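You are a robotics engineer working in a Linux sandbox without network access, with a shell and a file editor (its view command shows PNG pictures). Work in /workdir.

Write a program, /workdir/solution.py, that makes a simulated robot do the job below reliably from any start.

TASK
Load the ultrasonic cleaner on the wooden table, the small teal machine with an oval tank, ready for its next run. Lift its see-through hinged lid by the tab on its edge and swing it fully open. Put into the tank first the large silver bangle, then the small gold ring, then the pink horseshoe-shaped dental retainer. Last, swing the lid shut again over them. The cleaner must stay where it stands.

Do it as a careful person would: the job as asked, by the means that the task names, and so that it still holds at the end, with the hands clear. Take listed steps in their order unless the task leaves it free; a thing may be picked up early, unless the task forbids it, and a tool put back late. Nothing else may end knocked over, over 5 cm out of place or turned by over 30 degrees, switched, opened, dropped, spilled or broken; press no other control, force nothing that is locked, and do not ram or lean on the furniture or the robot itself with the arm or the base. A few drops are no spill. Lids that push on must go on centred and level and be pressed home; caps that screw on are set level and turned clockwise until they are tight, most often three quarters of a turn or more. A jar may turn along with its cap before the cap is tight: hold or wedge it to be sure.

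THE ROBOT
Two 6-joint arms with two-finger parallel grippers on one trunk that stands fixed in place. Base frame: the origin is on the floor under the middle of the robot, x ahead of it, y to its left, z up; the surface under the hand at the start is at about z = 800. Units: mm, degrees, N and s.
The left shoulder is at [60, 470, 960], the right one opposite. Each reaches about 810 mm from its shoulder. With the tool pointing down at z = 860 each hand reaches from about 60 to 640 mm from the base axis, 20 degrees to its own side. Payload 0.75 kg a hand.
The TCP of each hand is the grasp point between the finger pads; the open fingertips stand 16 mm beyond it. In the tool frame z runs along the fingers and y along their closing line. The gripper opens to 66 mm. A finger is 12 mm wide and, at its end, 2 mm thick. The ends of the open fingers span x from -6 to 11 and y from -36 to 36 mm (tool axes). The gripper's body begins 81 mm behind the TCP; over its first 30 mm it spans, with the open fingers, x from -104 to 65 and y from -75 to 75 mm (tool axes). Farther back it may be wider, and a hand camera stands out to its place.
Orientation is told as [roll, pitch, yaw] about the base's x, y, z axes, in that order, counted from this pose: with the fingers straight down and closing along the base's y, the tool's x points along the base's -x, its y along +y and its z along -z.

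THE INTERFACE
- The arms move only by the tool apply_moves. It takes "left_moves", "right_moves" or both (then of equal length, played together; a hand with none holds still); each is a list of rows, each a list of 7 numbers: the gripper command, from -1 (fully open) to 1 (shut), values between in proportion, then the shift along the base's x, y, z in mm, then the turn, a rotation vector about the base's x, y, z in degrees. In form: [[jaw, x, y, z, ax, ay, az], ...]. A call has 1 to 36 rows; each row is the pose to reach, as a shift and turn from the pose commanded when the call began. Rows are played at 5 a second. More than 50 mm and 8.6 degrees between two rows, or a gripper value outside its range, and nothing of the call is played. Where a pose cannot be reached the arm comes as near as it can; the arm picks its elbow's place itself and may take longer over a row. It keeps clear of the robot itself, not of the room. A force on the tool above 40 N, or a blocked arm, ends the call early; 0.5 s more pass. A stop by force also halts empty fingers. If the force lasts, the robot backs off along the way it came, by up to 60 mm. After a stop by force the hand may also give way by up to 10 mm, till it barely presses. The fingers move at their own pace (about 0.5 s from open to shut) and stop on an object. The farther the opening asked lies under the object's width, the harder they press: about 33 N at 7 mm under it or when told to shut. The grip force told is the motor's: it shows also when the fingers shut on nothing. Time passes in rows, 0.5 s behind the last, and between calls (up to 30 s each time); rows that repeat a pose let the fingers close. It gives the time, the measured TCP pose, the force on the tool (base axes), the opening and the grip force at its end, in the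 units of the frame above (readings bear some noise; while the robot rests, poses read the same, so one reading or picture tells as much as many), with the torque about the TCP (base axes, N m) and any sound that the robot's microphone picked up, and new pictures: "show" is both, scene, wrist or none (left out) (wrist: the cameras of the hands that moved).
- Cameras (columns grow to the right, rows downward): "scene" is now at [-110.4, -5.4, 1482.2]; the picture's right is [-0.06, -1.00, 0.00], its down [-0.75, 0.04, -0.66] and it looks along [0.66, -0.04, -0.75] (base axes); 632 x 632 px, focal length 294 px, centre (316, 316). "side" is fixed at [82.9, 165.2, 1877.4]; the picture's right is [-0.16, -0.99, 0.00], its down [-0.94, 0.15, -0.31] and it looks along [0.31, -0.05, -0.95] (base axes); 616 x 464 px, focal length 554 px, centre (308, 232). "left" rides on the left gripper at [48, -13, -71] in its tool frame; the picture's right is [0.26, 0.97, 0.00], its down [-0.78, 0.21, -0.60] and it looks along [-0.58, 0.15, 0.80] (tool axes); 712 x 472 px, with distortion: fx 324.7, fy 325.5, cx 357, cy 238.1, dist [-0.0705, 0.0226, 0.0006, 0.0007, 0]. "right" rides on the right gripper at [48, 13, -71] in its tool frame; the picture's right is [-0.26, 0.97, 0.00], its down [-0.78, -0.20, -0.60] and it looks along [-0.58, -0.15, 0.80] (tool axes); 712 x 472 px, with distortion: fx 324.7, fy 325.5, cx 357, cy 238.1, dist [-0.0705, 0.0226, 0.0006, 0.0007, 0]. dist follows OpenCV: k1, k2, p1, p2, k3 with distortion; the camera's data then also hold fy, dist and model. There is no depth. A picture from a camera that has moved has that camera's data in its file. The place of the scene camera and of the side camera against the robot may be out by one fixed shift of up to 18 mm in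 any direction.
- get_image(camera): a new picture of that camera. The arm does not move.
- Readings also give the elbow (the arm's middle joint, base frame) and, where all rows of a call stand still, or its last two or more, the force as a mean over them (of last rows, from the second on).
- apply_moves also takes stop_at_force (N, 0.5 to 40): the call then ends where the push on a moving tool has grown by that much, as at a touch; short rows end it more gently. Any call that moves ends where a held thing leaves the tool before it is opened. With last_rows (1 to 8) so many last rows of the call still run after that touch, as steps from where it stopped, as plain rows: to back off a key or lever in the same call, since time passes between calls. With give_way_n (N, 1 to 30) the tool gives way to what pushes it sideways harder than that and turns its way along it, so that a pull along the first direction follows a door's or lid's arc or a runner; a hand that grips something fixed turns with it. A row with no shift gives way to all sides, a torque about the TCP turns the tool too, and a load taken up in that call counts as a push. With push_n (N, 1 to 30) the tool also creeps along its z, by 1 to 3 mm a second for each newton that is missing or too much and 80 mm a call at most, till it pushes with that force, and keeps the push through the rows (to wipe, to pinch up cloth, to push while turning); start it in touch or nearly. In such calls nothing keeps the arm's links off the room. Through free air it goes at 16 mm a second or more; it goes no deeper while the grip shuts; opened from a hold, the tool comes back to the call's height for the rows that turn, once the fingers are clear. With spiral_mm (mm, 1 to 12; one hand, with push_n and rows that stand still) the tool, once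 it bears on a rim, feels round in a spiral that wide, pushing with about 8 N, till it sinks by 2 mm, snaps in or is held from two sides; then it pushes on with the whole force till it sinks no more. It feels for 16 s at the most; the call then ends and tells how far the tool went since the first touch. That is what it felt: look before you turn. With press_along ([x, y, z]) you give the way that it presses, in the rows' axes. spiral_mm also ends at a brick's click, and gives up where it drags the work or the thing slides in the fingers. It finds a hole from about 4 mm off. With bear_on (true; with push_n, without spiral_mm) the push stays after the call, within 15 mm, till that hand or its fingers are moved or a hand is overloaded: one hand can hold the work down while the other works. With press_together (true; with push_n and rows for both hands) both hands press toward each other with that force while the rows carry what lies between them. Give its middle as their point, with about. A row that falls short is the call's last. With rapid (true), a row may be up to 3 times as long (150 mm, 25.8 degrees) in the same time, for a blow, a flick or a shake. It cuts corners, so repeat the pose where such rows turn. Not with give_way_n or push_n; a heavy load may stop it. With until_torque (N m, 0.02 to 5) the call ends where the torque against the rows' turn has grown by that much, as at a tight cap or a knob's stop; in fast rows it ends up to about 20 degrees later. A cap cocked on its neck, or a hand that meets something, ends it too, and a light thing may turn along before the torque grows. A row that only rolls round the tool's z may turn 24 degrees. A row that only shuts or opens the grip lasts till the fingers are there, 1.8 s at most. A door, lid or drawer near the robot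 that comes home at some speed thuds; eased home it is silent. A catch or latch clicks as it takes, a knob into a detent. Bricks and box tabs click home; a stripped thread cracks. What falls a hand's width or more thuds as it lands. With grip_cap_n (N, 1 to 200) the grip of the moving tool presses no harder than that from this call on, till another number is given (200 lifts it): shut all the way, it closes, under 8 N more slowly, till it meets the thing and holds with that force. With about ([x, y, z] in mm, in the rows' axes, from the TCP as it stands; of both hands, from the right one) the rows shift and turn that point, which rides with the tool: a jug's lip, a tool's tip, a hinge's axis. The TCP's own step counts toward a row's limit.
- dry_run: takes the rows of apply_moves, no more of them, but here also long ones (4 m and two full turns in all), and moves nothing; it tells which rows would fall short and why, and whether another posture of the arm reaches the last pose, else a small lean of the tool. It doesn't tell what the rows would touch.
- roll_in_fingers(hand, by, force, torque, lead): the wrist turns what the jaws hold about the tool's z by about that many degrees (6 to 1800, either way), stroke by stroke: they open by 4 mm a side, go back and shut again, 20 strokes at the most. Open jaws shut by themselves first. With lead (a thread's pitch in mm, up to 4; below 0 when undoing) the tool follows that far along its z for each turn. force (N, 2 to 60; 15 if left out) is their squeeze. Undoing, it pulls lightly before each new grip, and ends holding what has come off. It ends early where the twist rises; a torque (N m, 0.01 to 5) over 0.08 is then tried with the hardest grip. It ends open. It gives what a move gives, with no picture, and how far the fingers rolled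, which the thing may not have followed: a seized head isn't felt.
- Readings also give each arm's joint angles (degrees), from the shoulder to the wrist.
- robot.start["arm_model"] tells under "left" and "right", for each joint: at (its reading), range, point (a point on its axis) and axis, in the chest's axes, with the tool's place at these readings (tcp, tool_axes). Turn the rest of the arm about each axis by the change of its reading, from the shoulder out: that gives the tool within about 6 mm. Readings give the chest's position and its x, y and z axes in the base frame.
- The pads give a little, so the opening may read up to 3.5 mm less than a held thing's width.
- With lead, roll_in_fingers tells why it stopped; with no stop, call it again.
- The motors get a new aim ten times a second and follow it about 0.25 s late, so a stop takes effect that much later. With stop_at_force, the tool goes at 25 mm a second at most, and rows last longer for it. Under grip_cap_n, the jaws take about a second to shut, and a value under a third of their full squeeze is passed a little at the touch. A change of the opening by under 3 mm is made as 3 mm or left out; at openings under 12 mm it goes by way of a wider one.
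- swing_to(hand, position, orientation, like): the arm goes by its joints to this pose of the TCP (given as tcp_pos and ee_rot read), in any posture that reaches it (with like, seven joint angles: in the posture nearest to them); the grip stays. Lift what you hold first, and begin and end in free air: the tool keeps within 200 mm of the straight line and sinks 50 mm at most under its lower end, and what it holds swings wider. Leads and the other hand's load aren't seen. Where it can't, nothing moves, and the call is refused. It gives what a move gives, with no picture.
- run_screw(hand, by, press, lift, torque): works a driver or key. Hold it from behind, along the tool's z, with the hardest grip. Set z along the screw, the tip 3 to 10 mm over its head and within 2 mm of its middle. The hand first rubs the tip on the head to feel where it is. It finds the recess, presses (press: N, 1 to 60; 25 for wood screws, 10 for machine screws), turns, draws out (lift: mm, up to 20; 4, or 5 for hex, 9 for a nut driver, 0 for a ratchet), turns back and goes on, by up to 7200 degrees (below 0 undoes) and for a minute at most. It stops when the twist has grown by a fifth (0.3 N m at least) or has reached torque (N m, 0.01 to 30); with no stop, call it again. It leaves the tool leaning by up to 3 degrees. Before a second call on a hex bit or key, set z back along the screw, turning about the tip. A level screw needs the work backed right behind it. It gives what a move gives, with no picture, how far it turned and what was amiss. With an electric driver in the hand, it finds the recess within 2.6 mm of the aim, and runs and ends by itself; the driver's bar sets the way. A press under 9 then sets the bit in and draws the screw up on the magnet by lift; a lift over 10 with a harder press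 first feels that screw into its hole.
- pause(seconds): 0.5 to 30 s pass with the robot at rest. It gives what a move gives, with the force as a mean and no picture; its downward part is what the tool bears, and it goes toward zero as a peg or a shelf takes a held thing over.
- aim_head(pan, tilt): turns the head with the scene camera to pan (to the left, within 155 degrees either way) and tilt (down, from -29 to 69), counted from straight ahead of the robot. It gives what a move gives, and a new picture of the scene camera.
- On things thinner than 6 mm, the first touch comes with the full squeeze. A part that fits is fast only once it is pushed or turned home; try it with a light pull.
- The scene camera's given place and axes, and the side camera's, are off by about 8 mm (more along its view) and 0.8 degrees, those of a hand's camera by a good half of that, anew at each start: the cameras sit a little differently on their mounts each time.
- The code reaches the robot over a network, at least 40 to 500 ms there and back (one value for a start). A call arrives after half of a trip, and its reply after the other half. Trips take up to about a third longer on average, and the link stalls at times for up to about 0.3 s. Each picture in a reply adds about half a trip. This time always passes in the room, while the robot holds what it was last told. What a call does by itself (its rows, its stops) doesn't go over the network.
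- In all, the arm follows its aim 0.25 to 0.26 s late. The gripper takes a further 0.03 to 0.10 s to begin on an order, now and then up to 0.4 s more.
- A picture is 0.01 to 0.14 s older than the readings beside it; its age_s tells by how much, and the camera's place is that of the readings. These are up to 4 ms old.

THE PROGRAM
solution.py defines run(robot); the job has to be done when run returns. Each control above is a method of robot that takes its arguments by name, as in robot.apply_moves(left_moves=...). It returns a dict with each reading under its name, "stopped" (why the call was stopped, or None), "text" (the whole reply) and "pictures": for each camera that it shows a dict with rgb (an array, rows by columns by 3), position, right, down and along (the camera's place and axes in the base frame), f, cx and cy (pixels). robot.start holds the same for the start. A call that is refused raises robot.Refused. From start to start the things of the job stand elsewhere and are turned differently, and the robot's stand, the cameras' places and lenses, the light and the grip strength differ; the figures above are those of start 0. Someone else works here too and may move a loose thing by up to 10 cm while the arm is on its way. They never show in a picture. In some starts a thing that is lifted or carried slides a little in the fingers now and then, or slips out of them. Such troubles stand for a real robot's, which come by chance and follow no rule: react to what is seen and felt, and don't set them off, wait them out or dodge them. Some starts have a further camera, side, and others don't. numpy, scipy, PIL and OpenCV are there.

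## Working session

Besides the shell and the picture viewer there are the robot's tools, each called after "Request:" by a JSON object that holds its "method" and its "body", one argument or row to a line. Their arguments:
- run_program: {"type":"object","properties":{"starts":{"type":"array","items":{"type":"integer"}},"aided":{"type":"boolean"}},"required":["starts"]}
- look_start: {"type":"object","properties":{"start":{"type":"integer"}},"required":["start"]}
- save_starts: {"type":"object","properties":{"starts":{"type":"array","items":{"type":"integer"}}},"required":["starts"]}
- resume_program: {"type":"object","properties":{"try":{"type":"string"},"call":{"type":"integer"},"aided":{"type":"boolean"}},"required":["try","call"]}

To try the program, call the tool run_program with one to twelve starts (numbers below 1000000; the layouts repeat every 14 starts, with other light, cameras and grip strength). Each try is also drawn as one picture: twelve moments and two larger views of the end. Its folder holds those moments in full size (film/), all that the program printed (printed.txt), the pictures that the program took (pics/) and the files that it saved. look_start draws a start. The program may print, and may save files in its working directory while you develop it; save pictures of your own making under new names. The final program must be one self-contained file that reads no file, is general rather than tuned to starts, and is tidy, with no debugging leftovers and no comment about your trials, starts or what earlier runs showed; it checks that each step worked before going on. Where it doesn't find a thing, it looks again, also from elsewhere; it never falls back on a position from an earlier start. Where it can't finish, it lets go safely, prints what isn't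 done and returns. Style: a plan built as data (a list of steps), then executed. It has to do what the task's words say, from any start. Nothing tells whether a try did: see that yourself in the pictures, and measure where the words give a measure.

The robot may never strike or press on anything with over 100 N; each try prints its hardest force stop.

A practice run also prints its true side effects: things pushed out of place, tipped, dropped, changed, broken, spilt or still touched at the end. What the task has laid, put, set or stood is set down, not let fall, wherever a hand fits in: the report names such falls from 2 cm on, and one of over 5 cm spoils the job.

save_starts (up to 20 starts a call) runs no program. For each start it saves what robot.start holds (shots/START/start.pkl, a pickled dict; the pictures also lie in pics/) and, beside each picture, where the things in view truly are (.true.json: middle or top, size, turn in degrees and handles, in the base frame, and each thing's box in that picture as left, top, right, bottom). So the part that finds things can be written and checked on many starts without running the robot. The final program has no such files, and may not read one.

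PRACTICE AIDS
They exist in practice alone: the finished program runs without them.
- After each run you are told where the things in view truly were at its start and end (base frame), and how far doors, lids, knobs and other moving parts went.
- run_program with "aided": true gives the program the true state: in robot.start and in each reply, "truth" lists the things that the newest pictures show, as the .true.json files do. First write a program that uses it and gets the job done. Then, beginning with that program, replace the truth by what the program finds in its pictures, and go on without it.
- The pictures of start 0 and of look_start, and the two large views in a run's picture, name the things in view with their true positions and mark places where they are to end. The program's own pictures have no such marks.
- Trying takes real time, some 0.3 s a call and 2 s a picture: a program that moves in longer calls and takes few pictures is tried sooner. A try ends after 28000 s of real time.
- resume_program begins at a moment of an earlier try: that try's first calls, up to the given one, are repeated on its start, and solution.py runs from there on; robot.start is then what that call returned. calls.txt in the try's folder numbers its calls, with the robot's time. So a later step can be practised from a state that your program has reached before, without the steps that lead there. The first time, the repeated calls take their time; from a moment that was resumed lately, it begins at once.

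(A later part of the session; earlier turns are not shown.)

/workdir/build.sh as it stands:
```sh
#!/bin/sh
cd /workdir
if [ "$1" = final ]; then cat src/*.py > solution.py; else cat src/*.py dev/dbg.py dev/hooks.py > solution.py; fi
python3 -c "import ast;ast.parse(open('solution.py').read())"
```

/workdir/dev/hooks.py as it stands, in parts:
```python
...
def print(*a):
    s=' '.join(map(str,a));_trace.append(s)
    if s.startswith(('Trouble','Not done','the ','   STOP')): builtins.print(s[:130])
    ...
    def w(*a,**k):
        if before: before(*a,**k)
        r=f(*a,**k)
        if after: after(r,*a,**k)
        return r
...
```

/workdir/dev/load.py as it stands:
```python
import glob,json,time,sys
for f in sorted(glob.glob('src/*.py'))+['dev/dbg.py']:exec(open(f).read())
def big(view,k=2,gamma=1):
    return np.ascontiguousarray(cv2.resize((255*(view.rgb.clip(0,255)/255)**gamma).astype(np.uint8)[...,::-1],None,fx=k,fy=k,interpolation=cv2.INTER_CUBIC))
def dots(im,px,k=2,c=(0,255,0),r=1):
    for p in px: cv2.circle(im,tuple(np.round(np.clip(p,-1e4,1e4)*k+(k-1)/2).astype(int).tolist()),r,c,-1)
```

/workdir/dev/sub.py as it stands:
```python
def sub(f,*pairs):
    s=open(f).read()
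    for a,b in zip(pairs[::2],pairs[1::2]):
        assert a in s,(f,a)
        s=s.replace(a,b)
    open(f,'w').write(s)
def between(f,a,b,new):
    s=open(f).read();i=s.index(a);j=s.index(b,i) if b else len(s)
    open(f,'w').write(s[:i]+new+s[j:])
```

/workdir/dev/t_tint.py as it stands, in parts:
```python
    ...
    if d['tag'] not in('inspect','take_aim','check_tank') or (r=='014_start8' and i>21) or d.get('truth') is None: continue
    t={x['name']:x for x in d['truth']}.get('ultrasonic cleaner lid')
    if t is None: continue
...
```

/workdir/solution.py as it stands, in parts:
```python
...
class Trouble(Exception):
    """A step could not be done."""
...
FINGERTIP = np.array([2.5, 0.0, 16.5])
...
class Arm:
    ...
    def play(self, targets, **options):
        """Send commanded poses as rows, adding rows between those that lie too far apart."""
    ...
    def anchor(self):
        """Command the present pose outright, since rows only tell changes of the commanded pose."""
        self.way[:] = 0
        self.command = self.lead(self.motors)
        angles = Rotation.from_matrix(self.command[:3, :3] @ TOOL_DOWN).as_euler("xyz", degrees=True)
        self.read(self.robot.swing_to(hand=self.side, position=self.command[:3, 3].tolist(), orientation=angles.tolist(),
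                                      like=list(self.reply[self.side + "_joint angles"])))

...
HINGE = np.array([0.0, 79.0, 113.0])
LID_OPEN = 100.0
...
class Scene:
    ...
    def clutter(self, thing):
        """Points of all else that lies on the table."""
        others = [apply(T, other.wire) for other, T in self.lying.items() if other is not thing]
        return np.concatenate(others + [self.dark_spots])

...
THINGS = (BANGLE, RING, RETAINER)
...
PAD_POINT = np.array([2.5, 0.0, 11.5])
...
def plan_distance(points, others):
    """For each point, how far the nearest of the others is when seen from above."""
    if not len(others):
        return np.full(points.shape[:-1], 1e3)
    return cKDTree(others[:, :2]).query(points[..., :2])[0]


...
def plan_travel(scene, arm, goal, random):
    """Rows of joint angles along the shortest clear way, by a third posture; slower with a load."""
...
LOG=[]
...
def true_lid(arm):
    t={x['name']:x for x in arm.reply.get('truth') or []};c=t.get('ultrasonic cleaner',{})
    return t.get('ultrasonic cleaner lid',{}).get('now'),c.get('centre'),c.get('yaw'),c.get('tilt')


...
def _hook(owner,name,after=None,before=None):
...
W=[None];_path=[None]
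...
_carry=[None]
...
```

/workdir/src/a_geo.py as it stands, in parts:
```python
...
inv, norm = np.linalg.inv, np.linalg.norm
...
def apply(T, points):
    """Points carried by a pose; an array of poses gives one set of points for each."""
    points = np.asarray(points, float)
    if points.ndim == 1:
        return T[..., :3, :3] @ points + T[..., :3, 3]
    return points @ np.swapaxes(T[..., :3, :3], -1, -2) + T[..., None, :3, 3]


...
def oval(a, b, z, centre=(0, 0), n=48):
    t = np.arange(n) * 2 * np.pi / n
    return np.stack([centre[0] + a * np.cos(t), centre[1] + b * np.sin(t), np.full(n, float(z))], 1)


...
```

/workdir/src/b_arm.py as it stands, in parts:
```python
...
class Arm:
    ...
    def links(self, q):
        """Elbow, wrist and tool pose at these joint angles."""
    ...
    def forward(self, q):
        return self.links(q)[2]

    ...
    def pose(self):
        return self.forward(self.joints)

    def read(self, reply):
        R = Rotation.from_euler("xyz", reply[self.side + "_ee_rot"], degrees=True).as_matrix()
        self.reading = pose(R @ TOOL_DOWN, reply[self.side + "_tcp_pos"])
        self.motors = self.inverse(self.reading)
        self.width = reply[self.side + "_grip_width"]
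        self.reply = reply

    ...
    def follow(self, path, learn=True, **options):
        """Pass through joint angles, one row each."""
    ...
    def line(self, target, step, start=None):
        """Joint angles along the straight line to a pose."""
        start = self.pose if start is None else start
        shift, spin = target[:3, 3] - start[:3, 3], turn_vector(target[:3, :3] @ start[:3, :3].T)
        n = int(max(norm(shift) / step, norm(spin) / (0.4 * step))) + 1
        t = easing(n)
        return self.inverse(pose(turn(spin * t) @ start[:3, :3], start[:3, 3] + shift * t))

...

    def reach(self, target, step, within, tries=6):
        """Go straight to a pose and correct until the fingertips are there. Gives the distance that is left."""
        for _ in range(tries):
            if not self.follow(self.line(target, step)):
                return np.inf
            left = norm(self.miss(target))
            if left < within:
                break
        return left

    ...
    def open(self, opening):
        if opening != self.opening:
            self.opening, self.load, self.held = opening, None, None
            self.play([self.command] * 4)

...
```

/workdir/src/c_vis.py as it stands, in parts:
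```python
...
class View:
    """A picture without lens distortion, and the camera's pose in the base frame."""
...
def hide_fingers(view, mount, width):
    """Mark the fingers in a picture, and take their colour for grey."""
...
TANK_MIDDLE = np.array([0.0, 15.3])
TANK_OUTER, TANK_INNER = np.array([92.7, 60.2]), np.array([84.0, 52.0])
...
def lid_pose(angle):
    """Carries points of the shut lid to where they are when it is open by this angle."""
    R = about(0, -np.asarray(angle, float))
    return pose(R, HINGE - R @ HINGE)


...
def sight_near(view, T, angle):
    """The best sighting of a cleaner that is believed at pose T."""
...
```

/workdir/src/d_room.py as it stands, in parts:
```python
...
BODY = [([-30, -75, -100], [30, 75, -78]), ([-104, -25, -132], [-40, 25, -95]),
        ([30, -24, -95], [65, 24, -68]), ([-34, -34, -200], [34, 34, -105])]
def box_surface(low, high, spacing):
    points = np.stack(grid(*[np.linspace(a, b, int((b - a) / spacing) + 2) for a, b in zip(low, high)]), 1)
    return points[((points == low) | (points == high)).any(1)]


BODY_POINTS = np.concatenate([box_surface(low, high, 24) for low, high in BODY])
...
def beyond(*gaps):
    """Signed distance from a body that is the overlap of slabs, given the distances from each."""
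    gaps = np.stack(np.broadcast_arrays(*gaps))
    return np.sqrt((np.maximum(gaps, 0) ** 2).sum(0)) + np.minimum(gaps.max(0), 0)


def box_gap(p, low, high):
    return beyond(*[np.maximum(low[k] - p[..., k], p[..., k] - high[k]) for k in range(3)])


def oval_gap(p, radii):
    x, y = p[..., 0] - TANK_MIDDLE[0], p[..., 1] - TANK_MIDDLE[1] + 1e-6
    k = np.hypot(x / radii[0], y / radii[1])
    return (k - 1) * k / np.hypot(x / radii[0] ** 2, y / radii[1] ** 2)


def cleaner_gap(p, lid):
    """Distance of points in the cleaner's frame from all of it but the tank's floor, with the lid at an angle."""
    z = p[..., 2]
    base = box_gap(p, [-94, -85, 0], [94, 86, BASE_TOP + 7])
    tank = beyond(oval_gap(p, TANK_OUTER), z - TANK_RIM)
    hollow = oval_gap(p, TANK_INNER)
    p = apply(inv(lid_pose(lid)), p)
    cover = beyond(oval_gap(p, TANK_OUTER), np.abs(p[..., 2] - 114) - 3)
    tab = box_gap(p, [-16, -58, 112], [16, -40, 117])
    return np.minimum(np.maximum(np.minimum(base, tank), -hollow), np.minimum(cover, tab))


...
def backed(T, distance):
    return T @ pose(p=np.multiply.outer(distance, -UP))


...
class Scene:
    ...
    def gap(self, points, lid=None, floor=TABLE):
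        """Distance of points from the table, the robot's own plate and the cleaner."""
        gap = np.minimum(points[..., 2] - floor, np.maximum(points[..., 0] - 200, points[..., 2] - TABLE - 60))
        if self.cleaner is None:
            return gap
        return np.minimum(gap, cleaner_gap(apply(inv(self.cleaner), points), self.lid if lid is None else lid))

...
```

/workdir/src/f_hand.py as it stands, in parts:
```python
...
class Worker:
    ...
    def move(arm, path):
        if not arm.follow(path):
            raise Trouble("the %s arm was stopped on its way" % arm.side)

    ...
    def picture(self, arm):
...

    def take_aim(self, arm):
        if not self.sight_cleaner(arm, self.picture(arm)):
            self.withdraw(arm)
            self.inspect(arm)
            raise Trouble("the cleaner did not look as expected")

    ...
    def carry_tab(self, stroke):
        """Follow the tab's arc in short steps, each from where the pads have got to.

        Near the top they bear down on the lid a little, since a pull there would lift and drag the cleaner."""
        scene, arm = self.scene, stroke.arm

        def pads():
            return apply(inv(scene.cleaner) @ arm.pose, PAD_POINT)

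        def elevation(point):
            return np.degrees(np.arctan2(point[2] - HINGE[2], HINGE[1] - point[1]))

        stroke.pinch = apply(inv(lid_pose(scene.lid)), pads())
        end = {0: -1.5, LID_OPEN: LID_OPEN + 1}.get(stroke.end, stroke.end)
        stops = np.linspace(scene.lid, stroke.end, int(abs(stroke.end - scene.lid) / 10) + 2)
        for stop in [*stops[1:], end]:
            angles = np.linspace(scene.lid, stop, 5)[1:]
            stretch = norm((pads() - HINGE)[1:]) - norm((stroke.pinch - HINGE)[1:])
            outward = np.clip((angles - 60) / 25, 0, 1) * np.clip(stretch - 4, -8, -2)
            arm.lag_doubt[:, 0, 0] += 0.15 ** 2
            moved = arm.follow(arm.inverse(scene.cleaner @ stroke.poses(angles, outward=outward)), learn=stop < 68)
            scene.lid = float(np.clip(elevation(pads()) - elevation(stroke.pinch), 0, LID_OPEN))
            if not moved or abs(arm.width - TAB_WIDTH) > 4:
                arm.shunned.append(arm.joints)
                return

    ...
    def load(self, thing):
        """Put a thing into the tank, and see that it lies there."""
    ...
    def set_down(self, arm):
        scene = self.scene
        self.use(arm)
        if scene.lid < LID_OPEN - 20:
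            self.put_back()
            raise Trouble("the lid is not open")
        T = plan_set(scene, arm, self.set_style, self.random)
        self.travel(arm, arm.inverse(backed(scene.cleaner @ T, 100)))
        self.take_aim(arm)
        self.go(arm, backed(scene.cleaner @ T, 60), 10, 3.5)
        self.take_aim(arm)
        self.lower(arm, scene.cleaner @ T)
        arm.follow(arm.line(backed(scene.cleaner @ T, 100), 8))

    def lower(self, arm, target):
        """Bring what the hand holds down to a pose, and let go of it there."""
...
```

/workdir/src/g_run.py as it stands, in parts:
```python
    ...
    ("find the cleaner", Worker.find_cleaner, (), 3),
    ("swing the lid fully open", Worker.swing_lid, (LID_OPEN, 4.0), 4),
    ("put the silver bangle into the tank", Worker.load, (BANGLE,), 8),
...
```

```bash
cd /workdir && cat > /tmp/t.py <<'EOF'
exec(open('dev/load.py').read())
class R: pass
for run,i,qs in (('056_start2010',22,[[48,43.1,43.1,.4,77.4,-41.8],[48.2,44.7,43.5,.1,76.8,-40.9],[48.4,45.6,43.5,-.1,76.6,-40.5]]),('052_start137',21,[[52.2,45.7,43.6,-.8,73,-106.1],[52.1,51.1,41.9,-.6,69.3,-106.2],[52.1,52.8,41,-.6,68.6,-106.2]])):
    d=pickle.load(open(f'runs/{run}/log.pkl','rb'))[i]
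    r=R();r.start=pickle.load(open('shots/0/start.pkl','rb'));w=Worker(r);arm=w.arms[1];sc=w.scene;sc.cleaner=d['C'];sc.lid=100
    v=View(d['pictures'][d['hand']]);v.pose=d['tool']@d['mount'];hide_fingers(v,d['mount'],d['width']);s=sight_near(v,d['C'],d['lid']);C=v.pose@s.pose
    print(run,'C',C[:3,3],d['C'][:3,3],'lid',s.angle)
    lid=apply(C@lid_pose(100),np.r_[oval(92,60,114.5,TANK_MIDDLE,96),[[-16,-57.6,114.5],[0,-57.6,114.5],[16,-57.6,114.5]]])
    sc.cleaner=C
    for q in qs:
        q=np.array(q);T=arm.forward(q);p=apply(inv(T),lid);e,wr,_=arm.links(q)
        g=sc.gap(apply(T,BODY_POINTS));k=g.argmin()
        print('  tcp',T[:3,3],'body gap %.1f'%g[k],BODY_POINTS[k],'tab in tool',p[-3:].tolist().__repr__()[:0],p[-3],p[-2],p[-1],'wrist',wr,'top',lid[-2])
    print('  rim in tool frame');print(p[48:96:4].T)
EOF
OMP_NUM_THREADS=1 python3 /tmp/t.py; grep -n "BODY" dev/*.py | head; ls runs/056_start2010/film
```

```text
056_start2010 C [480.8  19.1 798.4] [483.3  18.6 799.9] lid 97.95697508301679
  tcp [463.6 -20.2 966.1] body gap 5.1 [-30.  75. -78.] tab in tool  [-52.4  68.7 -86.1] [-67.8  68.7 -82.1] [-83.3  68.8 -78.1] wrist [ 426.8  -63.1 1158. ] top [ 379.9   30.1 1046.8]
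  tcp [463.2 -19.  947.3] body gap 5.6 [-30.  75. -78.] tab in tool  [ -52.2   66.8 -104.6] [ -67.8   67.  -100.9] [-83.4  67.2 -97.2] wrist [ 429.   -57.8 1140.5] top [ 379.9   30.1 1046.8]
  tcp [462.4 -17.7 938. ] body gap 7.3 [ 30.   53.6 -78. ] tab in tool  [ -51.4   65.3 -113.9] [ -67.    65.5 -110.4] [ -82.6   65.7 -106.8] wrist [ 429.4  -54.5 1131.8] top [ 379.9   30.1 1046.8]
  rim in tool frame
[[  38.7   32.3   20.1    3.1  -17.6  -40.5  -64.2  -87.  -107.3 -123.8 -135.3 -141.1]
 [  64.3   64.3   64.4   64.6   64.9   65.2   65.5   65.8   66.1   66.3   66.5   66.6]
 [ -59.5  -73.9  -86.   -95.  -100.1 -101.   -97.8  -90.6  -79.8  -66.3  -51.   -34.9]]
052_start137 C [467.4  46.3 797.3] [467.3  44.6 798.2] lid 99.65076234696332
  tcp [440.6  15.8 939.8] body gap 6.7 [-82.7 -25.  -95. ] tab in tool  [ -73.8  -56.  -103.4] [-73.1 -71.3 -98.9] [-72.4 -86.7 -94.4] wrist [ 401.2  -30.7 1130.3] top [ 378.    84.4 1047.4]
  tcp [449.6  26.7 895.5] body gap 5.4 [ -82.7    8.3 -132. ] tab in tool  [ -74.1  -56.  -149.6] [ -73.3  -71.3 -145.1] [ -72.6  -86.7 -140.6] wrist [ 410.7  -20.1 1086. ] top [ 378.    84.4 1047.4]
  tcp [451.7  29.5 883.1] body gap 5.7 [-61.3 -25.  -95. ] tab in tool  [ -73.9  -56.1 -162.5] [ -73.1  -71.5 -158.1] [ -72.4  -86.8 -153.6] wrist [ 413.   -17.1 1073.7] top [ 378.    84.4 1047.4]
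  rim in tool frame
[[ -73.6  -74.3  -74.6  -74.6  -74.2  -73.5  -72.5  -71.3  -69.9  -68.5  -67.2  -66. ]
 [  37.3   30.    17.1   -0.5  -21.4  -44.4  -67.8  -90.1 -109.6 -125.2 -135.7 -140.4]
 [-114.  -128.  -139.3 -147.1 -150.9 -150.4 -145.7 -137.1 -125.1 -110.6  -94.6  -78.2]]
00_0s.png
01_27s.png
02_46s.png
03_76s.png
04_102s.png
05_140s.png
06_172s.png
07_216s.png
08_270s.png
09_352s.png
10_418s.png
11_515s.png
```

```bash
cd /workdir && cat > /tmp/ed.py <<'EOF'
exec(open('dev/sub.py').read())
sub('src/d_room.py',
'''    """Distance of points in the cleaner's frame from all of it but the tank's floor, with the lid at an angle."""
''','''    """Distance of sets of points in the cleaner's frame from all of it but the tank's floor.

    The lid, at the given angle, counts as thick on the side away from a set, so that the set cannot straddle it."""
''',
'''    cover = beyond(oval_gap(p, TANK_OUTER), np.abs(p[..., 2] - 114) - 3)
    tab = box_gap(p, [-16, -58, 112], [16, -40, 117])
''','''    above = p[..., 2] - 114
    off_plane = np.abs(above + 13 * np.sign(above.mean(-1, keepdims=True))) - 16
    cover = beyond(oval_gap(p, TANK_OUTER), off_plane)
    tab = beyond(np.abs(p[..., 0]) - 16, np.abs(p[..., 1] + 49) - 9, off_plane)
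''')
EOF
python3 /tmp/ed.py; cat > dev/t_body.py <<'EOF'
exec(open('dev/load.py').read())
DENSE=np.concatenate([box_surface(l,h,4) for l,h in BODY])
lidpts=np.r_[np.concatenate([oval(92*k,60*k,114.5,TANK_MIDDLE,96) for k in np.linspace(.3,1,12)]),box_surface([-16,-57.6,113],[16,-41,116],4)]
rows=[];free=[]
for f in sorted(glob.glob('runs/0[3-9]*_start*/log.pkl')):
    L=pickle.load(open(f,'rb'))
    for i,d in enumerate(L[:-1]):
        if d['tag']=='take_aim' and d.get('held') and L[i-1]['tag']=='take_aim' and L[i-1].get('held') and d['truth']:
            lid=lambda d:{x['name']:x for x in d['truth'] or []}.get('ultrasonic cleaner lid',{}).get('now')
            a,b=lid(L[i-1]),lid(L[i+1])
            if a is None or b is None: continue
            Ts=backed(d['tool'],np.arange(-60,41,10.))
            p=apply(inv(Ts),apply(d['C']@lid_pose(a),lidpts))
            exact=min(box_gap(p,l,h).min() for l,h in BODY)
            new=cleaner_gap(apply(inv(d['C'])@Ts[[0,3,6,10]],BODY_POINTS),a).min()
            rows.append((exact,new,f[5:-8],i,d['held'][0],a,b,L[i+1]['tag']))
            if abs(a-b)<.25 and exact>-2: free.append(p.reshape(-1,3))
rows.sort()
print(len(rows))
for r in rows[:25]+[r for r in rows[25:] if abs(r[5]-r[6])>.25]: print('exact %.1f new %.1f'%r[:2],*r[2:])
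free=np.concatenate(free);ims=[]
for z0,z1 in ((-78,-60),(-100,-78),(-132,-100),(-200,-132)):
    im=np.full((400,500,3),255,np.uint8);q=free[(free[:,2]>z0)&(free[:,2]<z1)]
    u=(q[:,0]*1.6+270).astype(int);v=(q[:,1]*1.6+200).astype(int);k=(u>=0)&(u<500)&(v>=0)&(v<400);im[v[k],u[k]]=(0,160,0)
    for l,h in BODY:
        if l[2]<z1 and h[2]>z0: cv2.rectangle(im,(int(l[0]*1.6+270),int(l[1]*1.6+200)),(int(h[0]*1.6+270),int(h[1]*1.6+200)),(0,0,255),1)
    cv2.putText(im,'z %d..%d'%(z0,z1),(5,18),0,.6,(0,0,0),1);ims.append(im)
cv2.imwrite('v/a.png',np.vstack([np.hstack(ims[:2]),np.hstack(ims[2:])]))
EOF
OMP_NUM_THREADS=1 python3 dev/t_body.py
```

```text
91
exact -18.3 new -14.9 052_start137 21 gold ring 99.2 98.8 inspect
exact 6.3 new 2.7 036_start16 25 gold ring 95.9 95.9 check_tank
exact 8.1 new 6.6 052_start137 24 gold ring 98.8 98.8 check_tank
exact 8.1 new 5.0 056_start2010 26 gold ring 97.1 97.1 check_tank
exact 8.6 new 5.1 056_start2012 18 silver bangle 96.5 96.4 check_tank
exact 9.0 new 5.5 056_start2008 33 dental retainer 100.0 100.0 check_tank
exact 9.1 new 5.6 056_start2010 33 dental retainer 97.1 97.1 check_tank
exact 10.1 new 6.4 033_start11 32 dental retainer 99.8 99.8 check_tank
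exact 10.1 new 6.5 056_start2004 27 dental retainer 100.0 100.0 check_tank
exact 10.5 new 6.9 036_start8 29 dental retainer 99.2 99.2 check_tank
exact 10.6 new 7.0 052_start153 28 dental retainer 100.0 100.0 check_tank
exact 10.6 new 7.1 033_start10 32 dental retainer 98.6 98.6 check_tank
exact 10.8 new 7.3 036_start8 22 gold ring 99.2 99.2 check_tank
exact 10.9 new 7.4 052_start137 31 dental retainer 98.8 98.8 check_tank
exact 11.2 new 7.5 052_start34 18 silver bangle 99.4 99.3 check_tank
exact 11.2 new 7.5 036_start16 32 dental retainer 95.9 95.9 check_tank
exact 11.2 new 8.2 052_start129 20 gold ring 97.8 97.8 check_tank
exact 11.3 new 7.6 036_start18 28 dental retainer 99.5 99.5 check_tank
exact 11.3 new 7.7 056_start2007 29 dental retainer 99.5 99.5 check_tank
exact 11.5 new 8.0 036_start16 18 silver bangle 95.9 95.9 check_tank
exact 11.8 new 8.2 056_start2009 20 gold ring 100.0 100.0 check_tank
exact 11.8 new 8.1 052_start102 22 gold ring 100.0 100.0 check_tank
exact 11.9 new 8.3 056_start2012 32 dental retainer 96.4 96.4 check_tank
exact 11.9 new 8.2 033_start11 21 gold ring 99.8 99.8 check_tank
exact 12.0 new 8.4 036_start14 27 dental retainer 99.6 99.6 check_tank
exact 12.2 new 8.7 052_start34 33 dental retainer 99.3 99.6 check_tank
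exact 13.9 new 10.3 036_start14 11 silver bangle 99.9 99.6 check_tank
```

View /workdir/v/a.png

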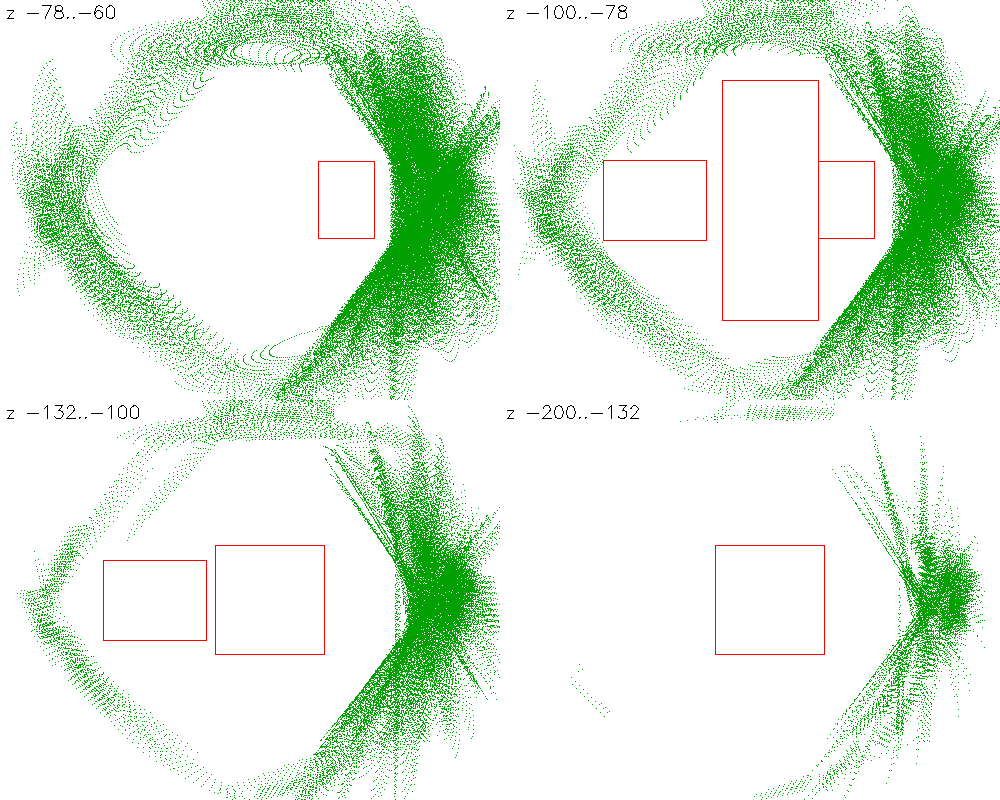

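```bash
cd /workdir && cat > /tmp/ed.py <<'EOF'
exec(open('dev/sub.py').read())
sub('src/f_hand.py',
'''        self.lower(arm, scene.cleaner @ T)
        arm.follow(arm.line(backed(scene.cleaner @ T, 100), 8))
''','''        self.lower(arm, scene.cleaner @ T)
        arm.reach(backed(scene.cleaner @ T, 100), 8, 15)
''')
sub('src/b_arm.py',
'''    def reach(self, target, step, within, tries=6):
        """Go straight to a pose and correct until the fingertips are there. Gives the distance that is left."""
        for _ in range(tries):
            if not self.follow(self.line(target, step)):
                return np.inf
''','''    def reach(self, target, step, within):
        """Go straight to a pose and correct until the fingertips are there. Gives the distance that is left."""
        for _ in range(6):
            if not self.follow(self.line(target, step)):
                return np.inf
''')
sub('src/f_hand.py','''        arm.reach(backed(scene.cleaner @ T, 100), 8, 15)
''','''        if not arm.follow(arm.line(backed(scene.cleaner @ T, 100), 8)):
            self.move(arm, arm.line(backed(scene.cleaner @ T, 100), 4))
''')
EOF
python3 /tmp/ed.py; ./build.sh; cat >> solution.py <<'EOF'
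PLAN=[PLAN[0],PLAN[1]]
def _peek(r,arm,path,**k):
    s=_carry[0];w=W[0]
    if s is None or s.end<99 or w.scene.lid<68: return
    v=w.picture(arm);p=apply(inv(w.scene.cleaner)@arm.pose,PAD_POINT)
    el=lambda p:np.degrees(np.arctan2(p[2]-HINGE[2],HINGE[1]-p[1]))
    a=el(p)-el(s.pinch);LOG[-1]['lid']=a
    seen=sight_near(v,w.scene.cleaner,a)
    p2=apply(inv(seen.pose)@inv(arm.mount),PAD_POINT)
    print('  PEEK belief %.1f seen %.1f +-%.1f pads %.1f true %.1f share %.2f n %d'%(a,seen.angle,seen.doubt[6,6]**.5,el(p2)-el(s.pinch),true_lid(arm)[0],seen.share,seen.count),true_lid(arm)[3])
_hook(Arm,'follow',_peek)
EOF
```

```text
(no output)
```

Request:
{"method": "run_program", "body": {
  "starts": [2012,16,34,129,2014,2010,112],
  "aided": true
}}

```text
start 2012: the program ran to its end; ended at 218 s after 80 calls; force stops 0; side effects: none; picture: runs/057_start2012/film.png
truly, at the start (base frame, mm): ultrasonic cleaner lid middle [475.0, 36.0, 917.0], turned to -0.0 degrees (shut 0.0, open 100.0); silver bangle middle [418.0, -160.0, 803.0], turned -102.0 degrees; ultrasonic cleaner middle [475.0, 26.0, 857.0], turned 4.0 degrees; gold ring middle [540.0, -236.0, 802.0], turned -33.0 degrees; dental retainer middle [378.0, 203.0, 805.0], turned -22.0 degrees; ultrasonic start button middle [524.0, -37.0, 858.0], slid to -0.0 (shut 0.0, open 4.0)
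truly, at the end (base frame, mm): ultrasonic cleaner lid middle [471.0, 110.0, 984.0], turned to 99.1 degrees (shut 0.0, open 100.0); silver bangle middle [418.0, -160.0, 803.0], turned -102.0 degrees; ultrasonic cleaner middle [476.0, 25.0, 857.0], turned 3.0 degrees; gold ring middle [540.0, -236.0, 802.0], turned -33.0 degrees; dental retainer middle [378.0, 203.0, 805.0], turned -22.0 degrees; ultrasonic start button middle [524.0, -37.0, 858.0], slid to -0.0 (shut 0.0, open 4.0); ultrasonic cleaner cord middle [577.0, 39.0, 805.0]
truly, parts that move: ultrasonic cleaner lid turns from 0 (shut) to 100 (open) degrees: -0 at the start, -0 to 99.3 on the way, 99.1 at the end; ultrasonic start button slides from 0 (shut) to 4 (open) mm: -0 at the start, -0 to -0 on the way, -0 at the end

start 16: the program ran to its end; ended at 92 s after 41 calls; force stops 0; side effects: none; picture: runs/057_start16/film.png
truly, at the start (base frame, mm): ultrasonic cleaner lid middle [467.0, 48.0, 914.0], turned to -0.0 degrees (shut 0.0, open 100.0); silver bangle middle [328.0, -210.0, 803.0], turned -174.0 degrees; ultrasonic cleaner middle [454.0, 47.0, 855.0], turned -85.0 degrees; gold ring middle [492.0, -87.0, 802.0], turned -147.0 degrees; dental retainer middle [487.0, 220.0, 805.0], turned -54.0 degrees; ultrasonic start button middle [394.0, -4.0, 859.0], slid to -0.0 (shut 0.0, open 4.0)
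truly, at the end (base frame, mm): ultrasonic cleaner lid middle [544.0, 55.0, 978.0], turned to 99.5 degrees (shut 0.0, open 100.0); silver bangle middle [328.0, -210.0, 803.0], turned -174.0 degrees; ultrasonic cleaner middle [453.0, 46.0, 855.0], turned -84.0 degrees; gold ring middle [492.0, -87.0, 802.0], turned -147.0 degrees; dental retainer middle [487.0, 220.0, 805.0], turned -54.0 degrees; ultrasonic start button middle [393.0, -6.0, 859.0], slid to -0.0 (shut 0.0, open 4.0); ultrasonic cleaner plug middle [660.0, 26.0, 821.0], turned 1.0 degrees; ultrasonic cleaner cord middle [612.0, -42.0, 816.0]
truly, parts that move: ultrasonic cleaner lid turns from 0 (shut) to 100 (open) degrees: -0 at the start, -0 to 100 on the way, 99.5 at the end; ultrasonic start button slides from 0 (shut) to 4 (open) mm: -0 at the start, -0 to -0 on the way, -0 at the end

start 34: the program ran to its end; ended at 215 s after 83 calls; force stops 0; side effects: none; picture: runs/057_start34/film.png
truly, at the start (base frame, mm): ultrasonic cleaner lid middle [496.0, 64.0, 915.0], turned to -0.0 degrees (shut 0.0, open 100.0); silver bangle middle [531.0, -194.0, 803.0], turned -53.0 degrees; ultrasonic cleaner middle [497.0, 51.0, 856.0], turned -1.0 degrees; gold ring middle [442.0, -73.0, 802.0], turned -171.0 degrees; dental retainer middle [573.0, 205.0, 805.0], turned -53.0 degrees; ultrasonic start button middle [540.0, -15.0, 861.0], slid to -0.0 (shut 0.0, open 4.0)
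truly, at the end (base frame, mm): ultrasonic cleaner lid middle [499.0, 143.0, 979.0], turned to 100.0 degrees (shut 0.0, open 100.0); silver bangle middle [531.0, -194.0, 803.0], turned -53.0 degrees; ultrasonic cleaner middle [498.0, 51.0, 856.0], turned -2.0 degrees; gold ring middle [442.0, -73.0, 802.0], turned -171.0 degrees; dental retainer middle [573.0, 205.0, 805.0], turned -53.0 degrees; ultrasonic start button middle [541.0, -15.0, 861.0], slid to -0.0 (shut 0.0, open 4.0); ultrasonic cleaner plug middle [615.0, 151.0, 821.0], turned -4.0 degrees; ultrasonic cleaner cord middle [565.0, 90.0, 809.0]
truly, parts that move: ultrasonic cleaner lid turns from 0 (shut) to 100 (open) degrees: -0 at the start, -0 to 100 on the way, 100 at the end; ultrasonic start button slides from 0 (shut) to 4 (open) mm: -0 at the start, -0 to -0 on the way, -0 at the end

start 129: the program ran to its end; ended at 99 s after 43 calls; force stops 0; side effects: none; picture: runs/057_start129/film.png
truly, at the start (base frame, mm): ultrasonic cleaner lid middle [508.0, 1.0, 914.0], turned to -0.0 degrees (shut 0.0, open 100.0); silver bangle middle [302.0, -181.0, 803.0], turned -11.0 degrees; ultrasonic cleaner middle [501.0, 12.0, 855.0], turned -147.0 degrees; gold ring middle [431.0, -200.0, 802.0], turned -127.0 degrees; dental retainer middle [314.0, 211.0, 805.0], turned 135.0 degrees; ultrasonic start button middle [428.0, 42.0, 859.0], slid to -0.0 (shut 0.0, open 4.0)
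truly, at the end (base frame, mm): ultrasonic cleaner lid middle [550.0, -64.0, 978.0], turned to 99.1 degrees (shut 0.0, open 100.0); silver bangle middle [302.0, -181.0, 803.0], turned -11.0 degrees; ultrasonic cleaner middle [501.0, 12.0, 855.0], turned -147.0 degrees; gold ring middle [431.0, -200.0, 802.0], turned -127.0 degrees; dental retainer middle [314.0, 211.0, 805.0], turned 135.0 degrees; ultrasonic start button middle [428.0, 42.0, 859.0], slid to -0.0 (shut 0.0, open 4.0); ultrasonic cleaner plug middle [660.0, -22.0, 821.0], turned 1.0 degrees; ultrasonic cleaner cord middle [590.0, -106.0, 814.0]
truly, parts that move: ultrasonic cleaner lid turns from 0 (shut) to 100 (open) degrees: -0 at the start, -0 to 99.2 on the way, 99.1 at the end; ultrasonic start button slides from 0 (shut) to 4 (open) mm: -0 at the start, -0 to -0 on the way, -0 at the end

start 2014: the program ran to its end; ended at 102 s after 50 calls; force stops 0; side effects: none; picture: runs/057_start2014/film.png
truly, at the start (base frame, mm): ultrasonic cleaner lid middle [379.0, 17.0, 914.0], turned to -0.0 degrees (shut 0.0, open 100.0); silver bangle middle [379.0, -221.0, 803.0], turned 179.0 degrees; ultrasonic cleaner middle [366.0, 15.0, 855.0], turned -84.0 degrees; gold ring middle [523.0, -162.0, 802.0], turned -33.0 degrees; dental retainer middle [410.0, 182.0, 805.0], turned -34.0 degrees; ultrasonic start button middle [307.0, -37.0, 859.0], slid to -0.0 (shut 0.0, open 4.0)
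truly, at the end (base frame, mm): ultrasonic cleaner lid middle [457.0, 27.0, 978.0], turned to 100.0 degrees (shut 0.0, open 100.0); silver bangle middle [379.0, -221.0, 803.0], turned 179.0 degrees; ultrasonic cleaner middle [366.0, 16.0, 855.0], turned -83.0 degrees; gold ring middle [523.0, -162.0, 802.0], turned -33.0 degrees; dental retainer middle [410.0, 182.0, 805.0], turned -34.0 degrees; ultrasonic start button middle [306.0, -36.0, 859.0], slid to -0.0 (shut 0.0, open 4.0); ultrasonic cleaner cord middle [561.0, -50.0, 809.0]
truly, parts that move: ultrasonic cleaner lid turns from 0 (shut) to 100 (open) degrees: -0 at the start, -0 to 100 on the way, 100 at the end; ultrasonic start button slides from 0 (shut) to 4 (open) mm: -0 at the start, -0 to -0 on the way, -0 at the end

start 2010: the program ran to its end; ended at 127 s after 50 calls; force stops 0; side effects: none; picture: runs/057_start2010/film.png
truly, at the start (base frame, mm): ultrasonic cleaner lid middle [473.0, 20.0, 914.0], turned to -0.0 degrees (shut 0.0, open 100.0); silver bangle middle [493.0, -149.0, 803.0], turned -139.0 degrees; ultrasonic cleaner middle [486.0, 19.0, 855.0], turned 88.0 degrees; gold ring middle [584.0, -231.0, 802.0], turned 45.0 degrees; dental retainer middle [367.0, 203.0, 805.0], turned -9.0 degrees; ultrasonic cleaner plug middle [389.0, 132.0, 821.0], turned 0.0 degrees; ultrasonic cleaner cord middle [367.0, 50.0, 824.0]; ultrasonic start button middle [553.0, 62.0, 859.0], slid to -0.0 (shut 0.0, open 4.0)
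truly, at the end (base frame, mm): ultrasonic cleaner lid middle [392.0, 14.0, 978.0], turned to 99.6 degrees (shut 0.0, open 100.0); silver bangle middle [493.0, -149.0, 803.0], turned -139.0 degrees; ultrasonic cleaner middle [484.0, 16.0, 855.0], turned 91.0 degrees; gold ring middle [584.0, -231.0, 802.0], turned 45.0 degrees; dental retainer middle [367.0, 203.0, 805.0], turned -9.0 degrees; ultrasonic start button middle [547.0, 63.0, 859.0], slid to -0.0 (shut 0.0, open 4.0); ultrasonic cleaner plug middle [382.0, 120.0, 821.0], turned 3.0 degrees; ultrasonic cleaner cord middle [364.0, 37.0, 824.0]
truly, parts that move: ultrasonic cleaner lid turns from 0 (shut) to 100 (open) degrees: -0 at the start, -0 to 100 on the way, 99.6 at the end; ultrasonic start button slides from 0 (shut) to 4 (open) mm: -0 at the start, -0 to -0 on the way, -0 at the end

start 112: the program ran to its end; ended at 101 s after 46 calls; force stops 0; side effects: none; picture: runs/057_start112/film.png
truly, at the start (base frame, mm): ultrasonic cleaner lid middle [425.0, -16.0, 915.0], turned to -0.0 degrees (shut 0.0, open 100.0); silver bangle middle [385.0, -262.0, 803.0], turned 166.0 degrees; ultrasonic cleaner middle [417.0, -25.0, 856.0], turned -42.0 degrees; gold ring middle [564.0, -267.0, 802.0], turned 71.0 degrees; dental retainer middle [491.0, 175.0, 805.0], turned 33.0 degrees; ultrasonic start button middle [407.0, -103.0, 859.0], slid to -0.0 (shut 0.0, open 4.0); ultrasonic cleaner cord middle [572.0, -70.0, 806.0]
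truly, at the end (base frame, mm): ultrasonic cleaner lid middle [479.0, 43.0, 979.0], turned to 100.0 degrees (shut 0.0, open 100.0); silver bangle middle [385.0, -262.0, 803.0], turned 166.0 degrees; ultrasonic cleaner middle [418.0, -25.0, 856.0], turned -42.0 degrees; gold ring middle [564.0, -267.0, 802.0], turned 71.0 degrees; dental retainer middle [491.0, 175.0, 805.0], turned 33.0 degrees; ultrasonic start button middle [408.0, -104.0, 860.0], slid to -0.0 (shut 0.0, open 4.0); ultrasonic cleaner cord middle [572.0, -70.0, 806.0]; ultrasonic cleaner plug middle [662.0, -83.0, 818.0], turned -10.0 degrees
truly, parts that move: ultrasonic cleaner lid turns from 0 (shut) to 100 (open) degrees: -0 at the start, -0 to 100 on the way, 100 at the end; ultrasonic start button slides from 0 (shut) to 4 (open) mm: -0 at the start, -0 to -0 on the way, -0 at the end
```

```bash
cd /workdir && for s in 2012 16 34 129 2014 2010 112; do echo "== $s"; grep -E "PEEK|inspected: lid (9|10)" runs/057_start$s/trace.txt | cut -c1-150; done
```

```text
== 2012
  PEEK belief 81.5 seen 80.1 +-0.8 pads 80.5 true 80.4 share 0.62 n 165 2
  PEEK belief 90.6 seen 87.4 +-0.8 pads 88.0 true 89.0 share 0.61 n 169 2
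  PEEK belief 99.3 seen 98.2 +-0.9 pads 98.7 true 97.2 share 0.58 n 165 2
  PEEK belief 101.0 seen 100.3 +-1.0 pads 100.6 true 99.0 share 0.59 n 167 2
  inspected: lid 100.0 +- 0.5 [483.6  29.8 801.7] 4.2
== 16
  PEEK belief 82.6 seen 84.3 +-2.0 pads 83.8 true 82.1 share 0.48 n 134 0
  PEEK belief 91.2 seen 91.6 +-2.4 pads 90.9 true 90.7 share 0.42 n 111 0
  PEEK belief 99.3 seen 97.9 +-3.6 pads 99.8 true 98.9 share 0.61 n 167 0
  PEEK belief 100.6 seen 97.8 +-2.4 pads 99.9 true 100.0 share 0.54 n 144 0
  inspected: lid 100.0 +- 0.6 [456.6  48.  801.3] -83.4
== 34
  PEEK belief 81.5 seen 82.0 +-0.9 pads 81.4 true 83.3 share 0.58 n 126 1
  PEEK belief 91.0 seen 89.1 +-1.0 pads 90.1 true 92.6 share 0.50 n 117 1
  PEEK belief 98.8 seen 99.3 +-0.9 pads 99.3 true 100.0 share 0.60 n 136 1
  PEEK belief 100.5 seen 99.9 +-0.9 pads 99.8 true 100.0 share 0.62 n 131 1
  inspected: lid 100.0 +- 0.5 [503.9  50.8 798. ] -2.0
== 129
  PEEK belief 82.1 seen 83.6 +-2.0 pads 82.6 true 80.9 share 0.50 n 137 0
  PEEK belief 90.6 seen 90.3 +-2.3 pads 89.0 true 89.3 share 0.44 n 119 0
  PEEK belief 99.6 seen 100.5 +-2.3 pads 97.3 true 98.6 share 0.48 n 126 0
  PEEK belief 100.3 seen 101.2 +-2.2 pads 97.9 true 99.2 share 0.46 n 120 0
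  inspected: lid 100.0 +- 0.9 [503.   18.4 799.6] -146.4
== 2014
  PEEK belief 82.3 seen 85.2 +-1.7 pads 83.5 true 82.3 share 0.59 n 155 0
  PEEK belief 90.8 seen 93.7 +-1.8 pads 92.3 true 91.0 share 0.51 n 136 0
  PEEK belief 99.2 seen 101.2 +-2.0 pads 100.3 true 99.3 share 0.40 n 109 0
  PEEK belief 100.2 seen 102.0 +-3.3 pads 100.5 true 100.0 share 0.46 n 126 0
  inspected: lid 100.0 +- 0.5 [363.7  14.3 801.2] -83.3
== 2010
  PEEK belief 81.6 seen 82.8 +-0.4 pads 82.0 true 83.1 share 0.73 n 233 3
  PEEK belief 90.2 seen 91.0 +-0.6 pads 90.6 true 92.1 share 0.54 n 169 4
  PEEK belief 98.0 seen 99.0 +-0.6 pads 98.0 true 100.0 share 0.62 n 188 4
  PEEK belief 99.0 seen 98.0 +-0.5 pads 97.0 true 100.0 share 0.64 n 202 4
  inspected: lid 100.0 +- 0.4 [473.5   8.1 799.7] 91.1
== 112
  PEEK belief 81.5 seen 83.0 +-1.7 pads 81.8 true 81.2 share 0.59 n 144 0
  PEEK belief 90.4 seen 93.0 +-1.8 pads 91.4 true 90.2 share 0.51 n 127 0
  PEEK belief 99.3 seen 103.0 +-2.0 pads 99.8 true 99.1 share 0.48 n 122 0
  PEEK belief 100.8 seen 104.3 +-2.0 pads 101.1 true 100.0 share 0.47 n 120 0
  inspected: lid 100.0 +- 0.8 [422.5 -18.7 799.9] -41.8
```

```bash
cd /workdir && cat > /tmp/ed.py <<'EOF'
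exec(open('dev/sub.py').read())
sub('src/f_hand.py','LID_OPEN: LID_OPEN + 1}','LID_OPEN: LID_OPEN + 2}')
sub('src/g_run.py','(LID_OPEN, 4.0)','(LID_OPEN, 3.0)')
EOF
python3 /tmp/ed.py; cat > dev/inject.py <<'EOF'

# ---- injected troubles
_did=set()
def _seed(): return int(abs(W[0].robot.start['right_tcp_pos'][1]*10))+int(W[0].robot.start['pictures']['scene']['rgb'].sum())
_travel0=Worker.travel
def _travel(w,arm,goal):
    import sys
    if arm.load and ('slip',arm.load) not in _did and sys._getframe(1).f_code.co_name=='set_down':
        _did.add(('slip',arm.load));share=[0.05,0.3,0.55,1.0][(_seed()+THINGS.index(arm.load))%4]
        path=plan_travel(w.scene,arm,goal,w.random);arm.follow(path[:max(1,int(share*len(path)))])
        print('the injected slip of',arm.load.name,share,apply(arm.pose,FINGERTIP))
        arm.opening=arm.load.wall+14;arm.play([arm.command]*3);arm.opening=0.;arm.play([arm.command]*4);arm.anchor()
        raise Trouble('the arm was stopped on its way')
    _travel0(w,arm,goal)
Worker.travel=_travel
_pick0=Worker.pick
def _pick(w,thing):
    if ('move',thing) not in _did:
        _did.add(('move',thing));rng=np.random.default_rng(_seed()+THINGS.index(thing))
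        for _ in range(50):
            a=rng.uniform(0,6.28);d=np.r_[np.cos(a),np.sin(a),0]*rng.choice([15,50,100]);p=w.scene.lying[thing][:3,3]+d
            if w.scene.gap((p+[0,0,30])[None],floor=0)[0]>60 and 290<p[0]<620 and abs(p[1])<280 and plan_distance(p[None],w.scene.clutter(thing))[0]>50: break
        print('the injected move of',thing.name,d);w.scene.lying[thing]=pose(p=d)@w.scene.lying[thing];w.hints[thing]=w.hints[thing]+d
    return _pick0(w,thing)
Worker.pick=_pick
EOF
./build.sh; cat dev/inject.py >> solution.py
```

```text
(no output)
```

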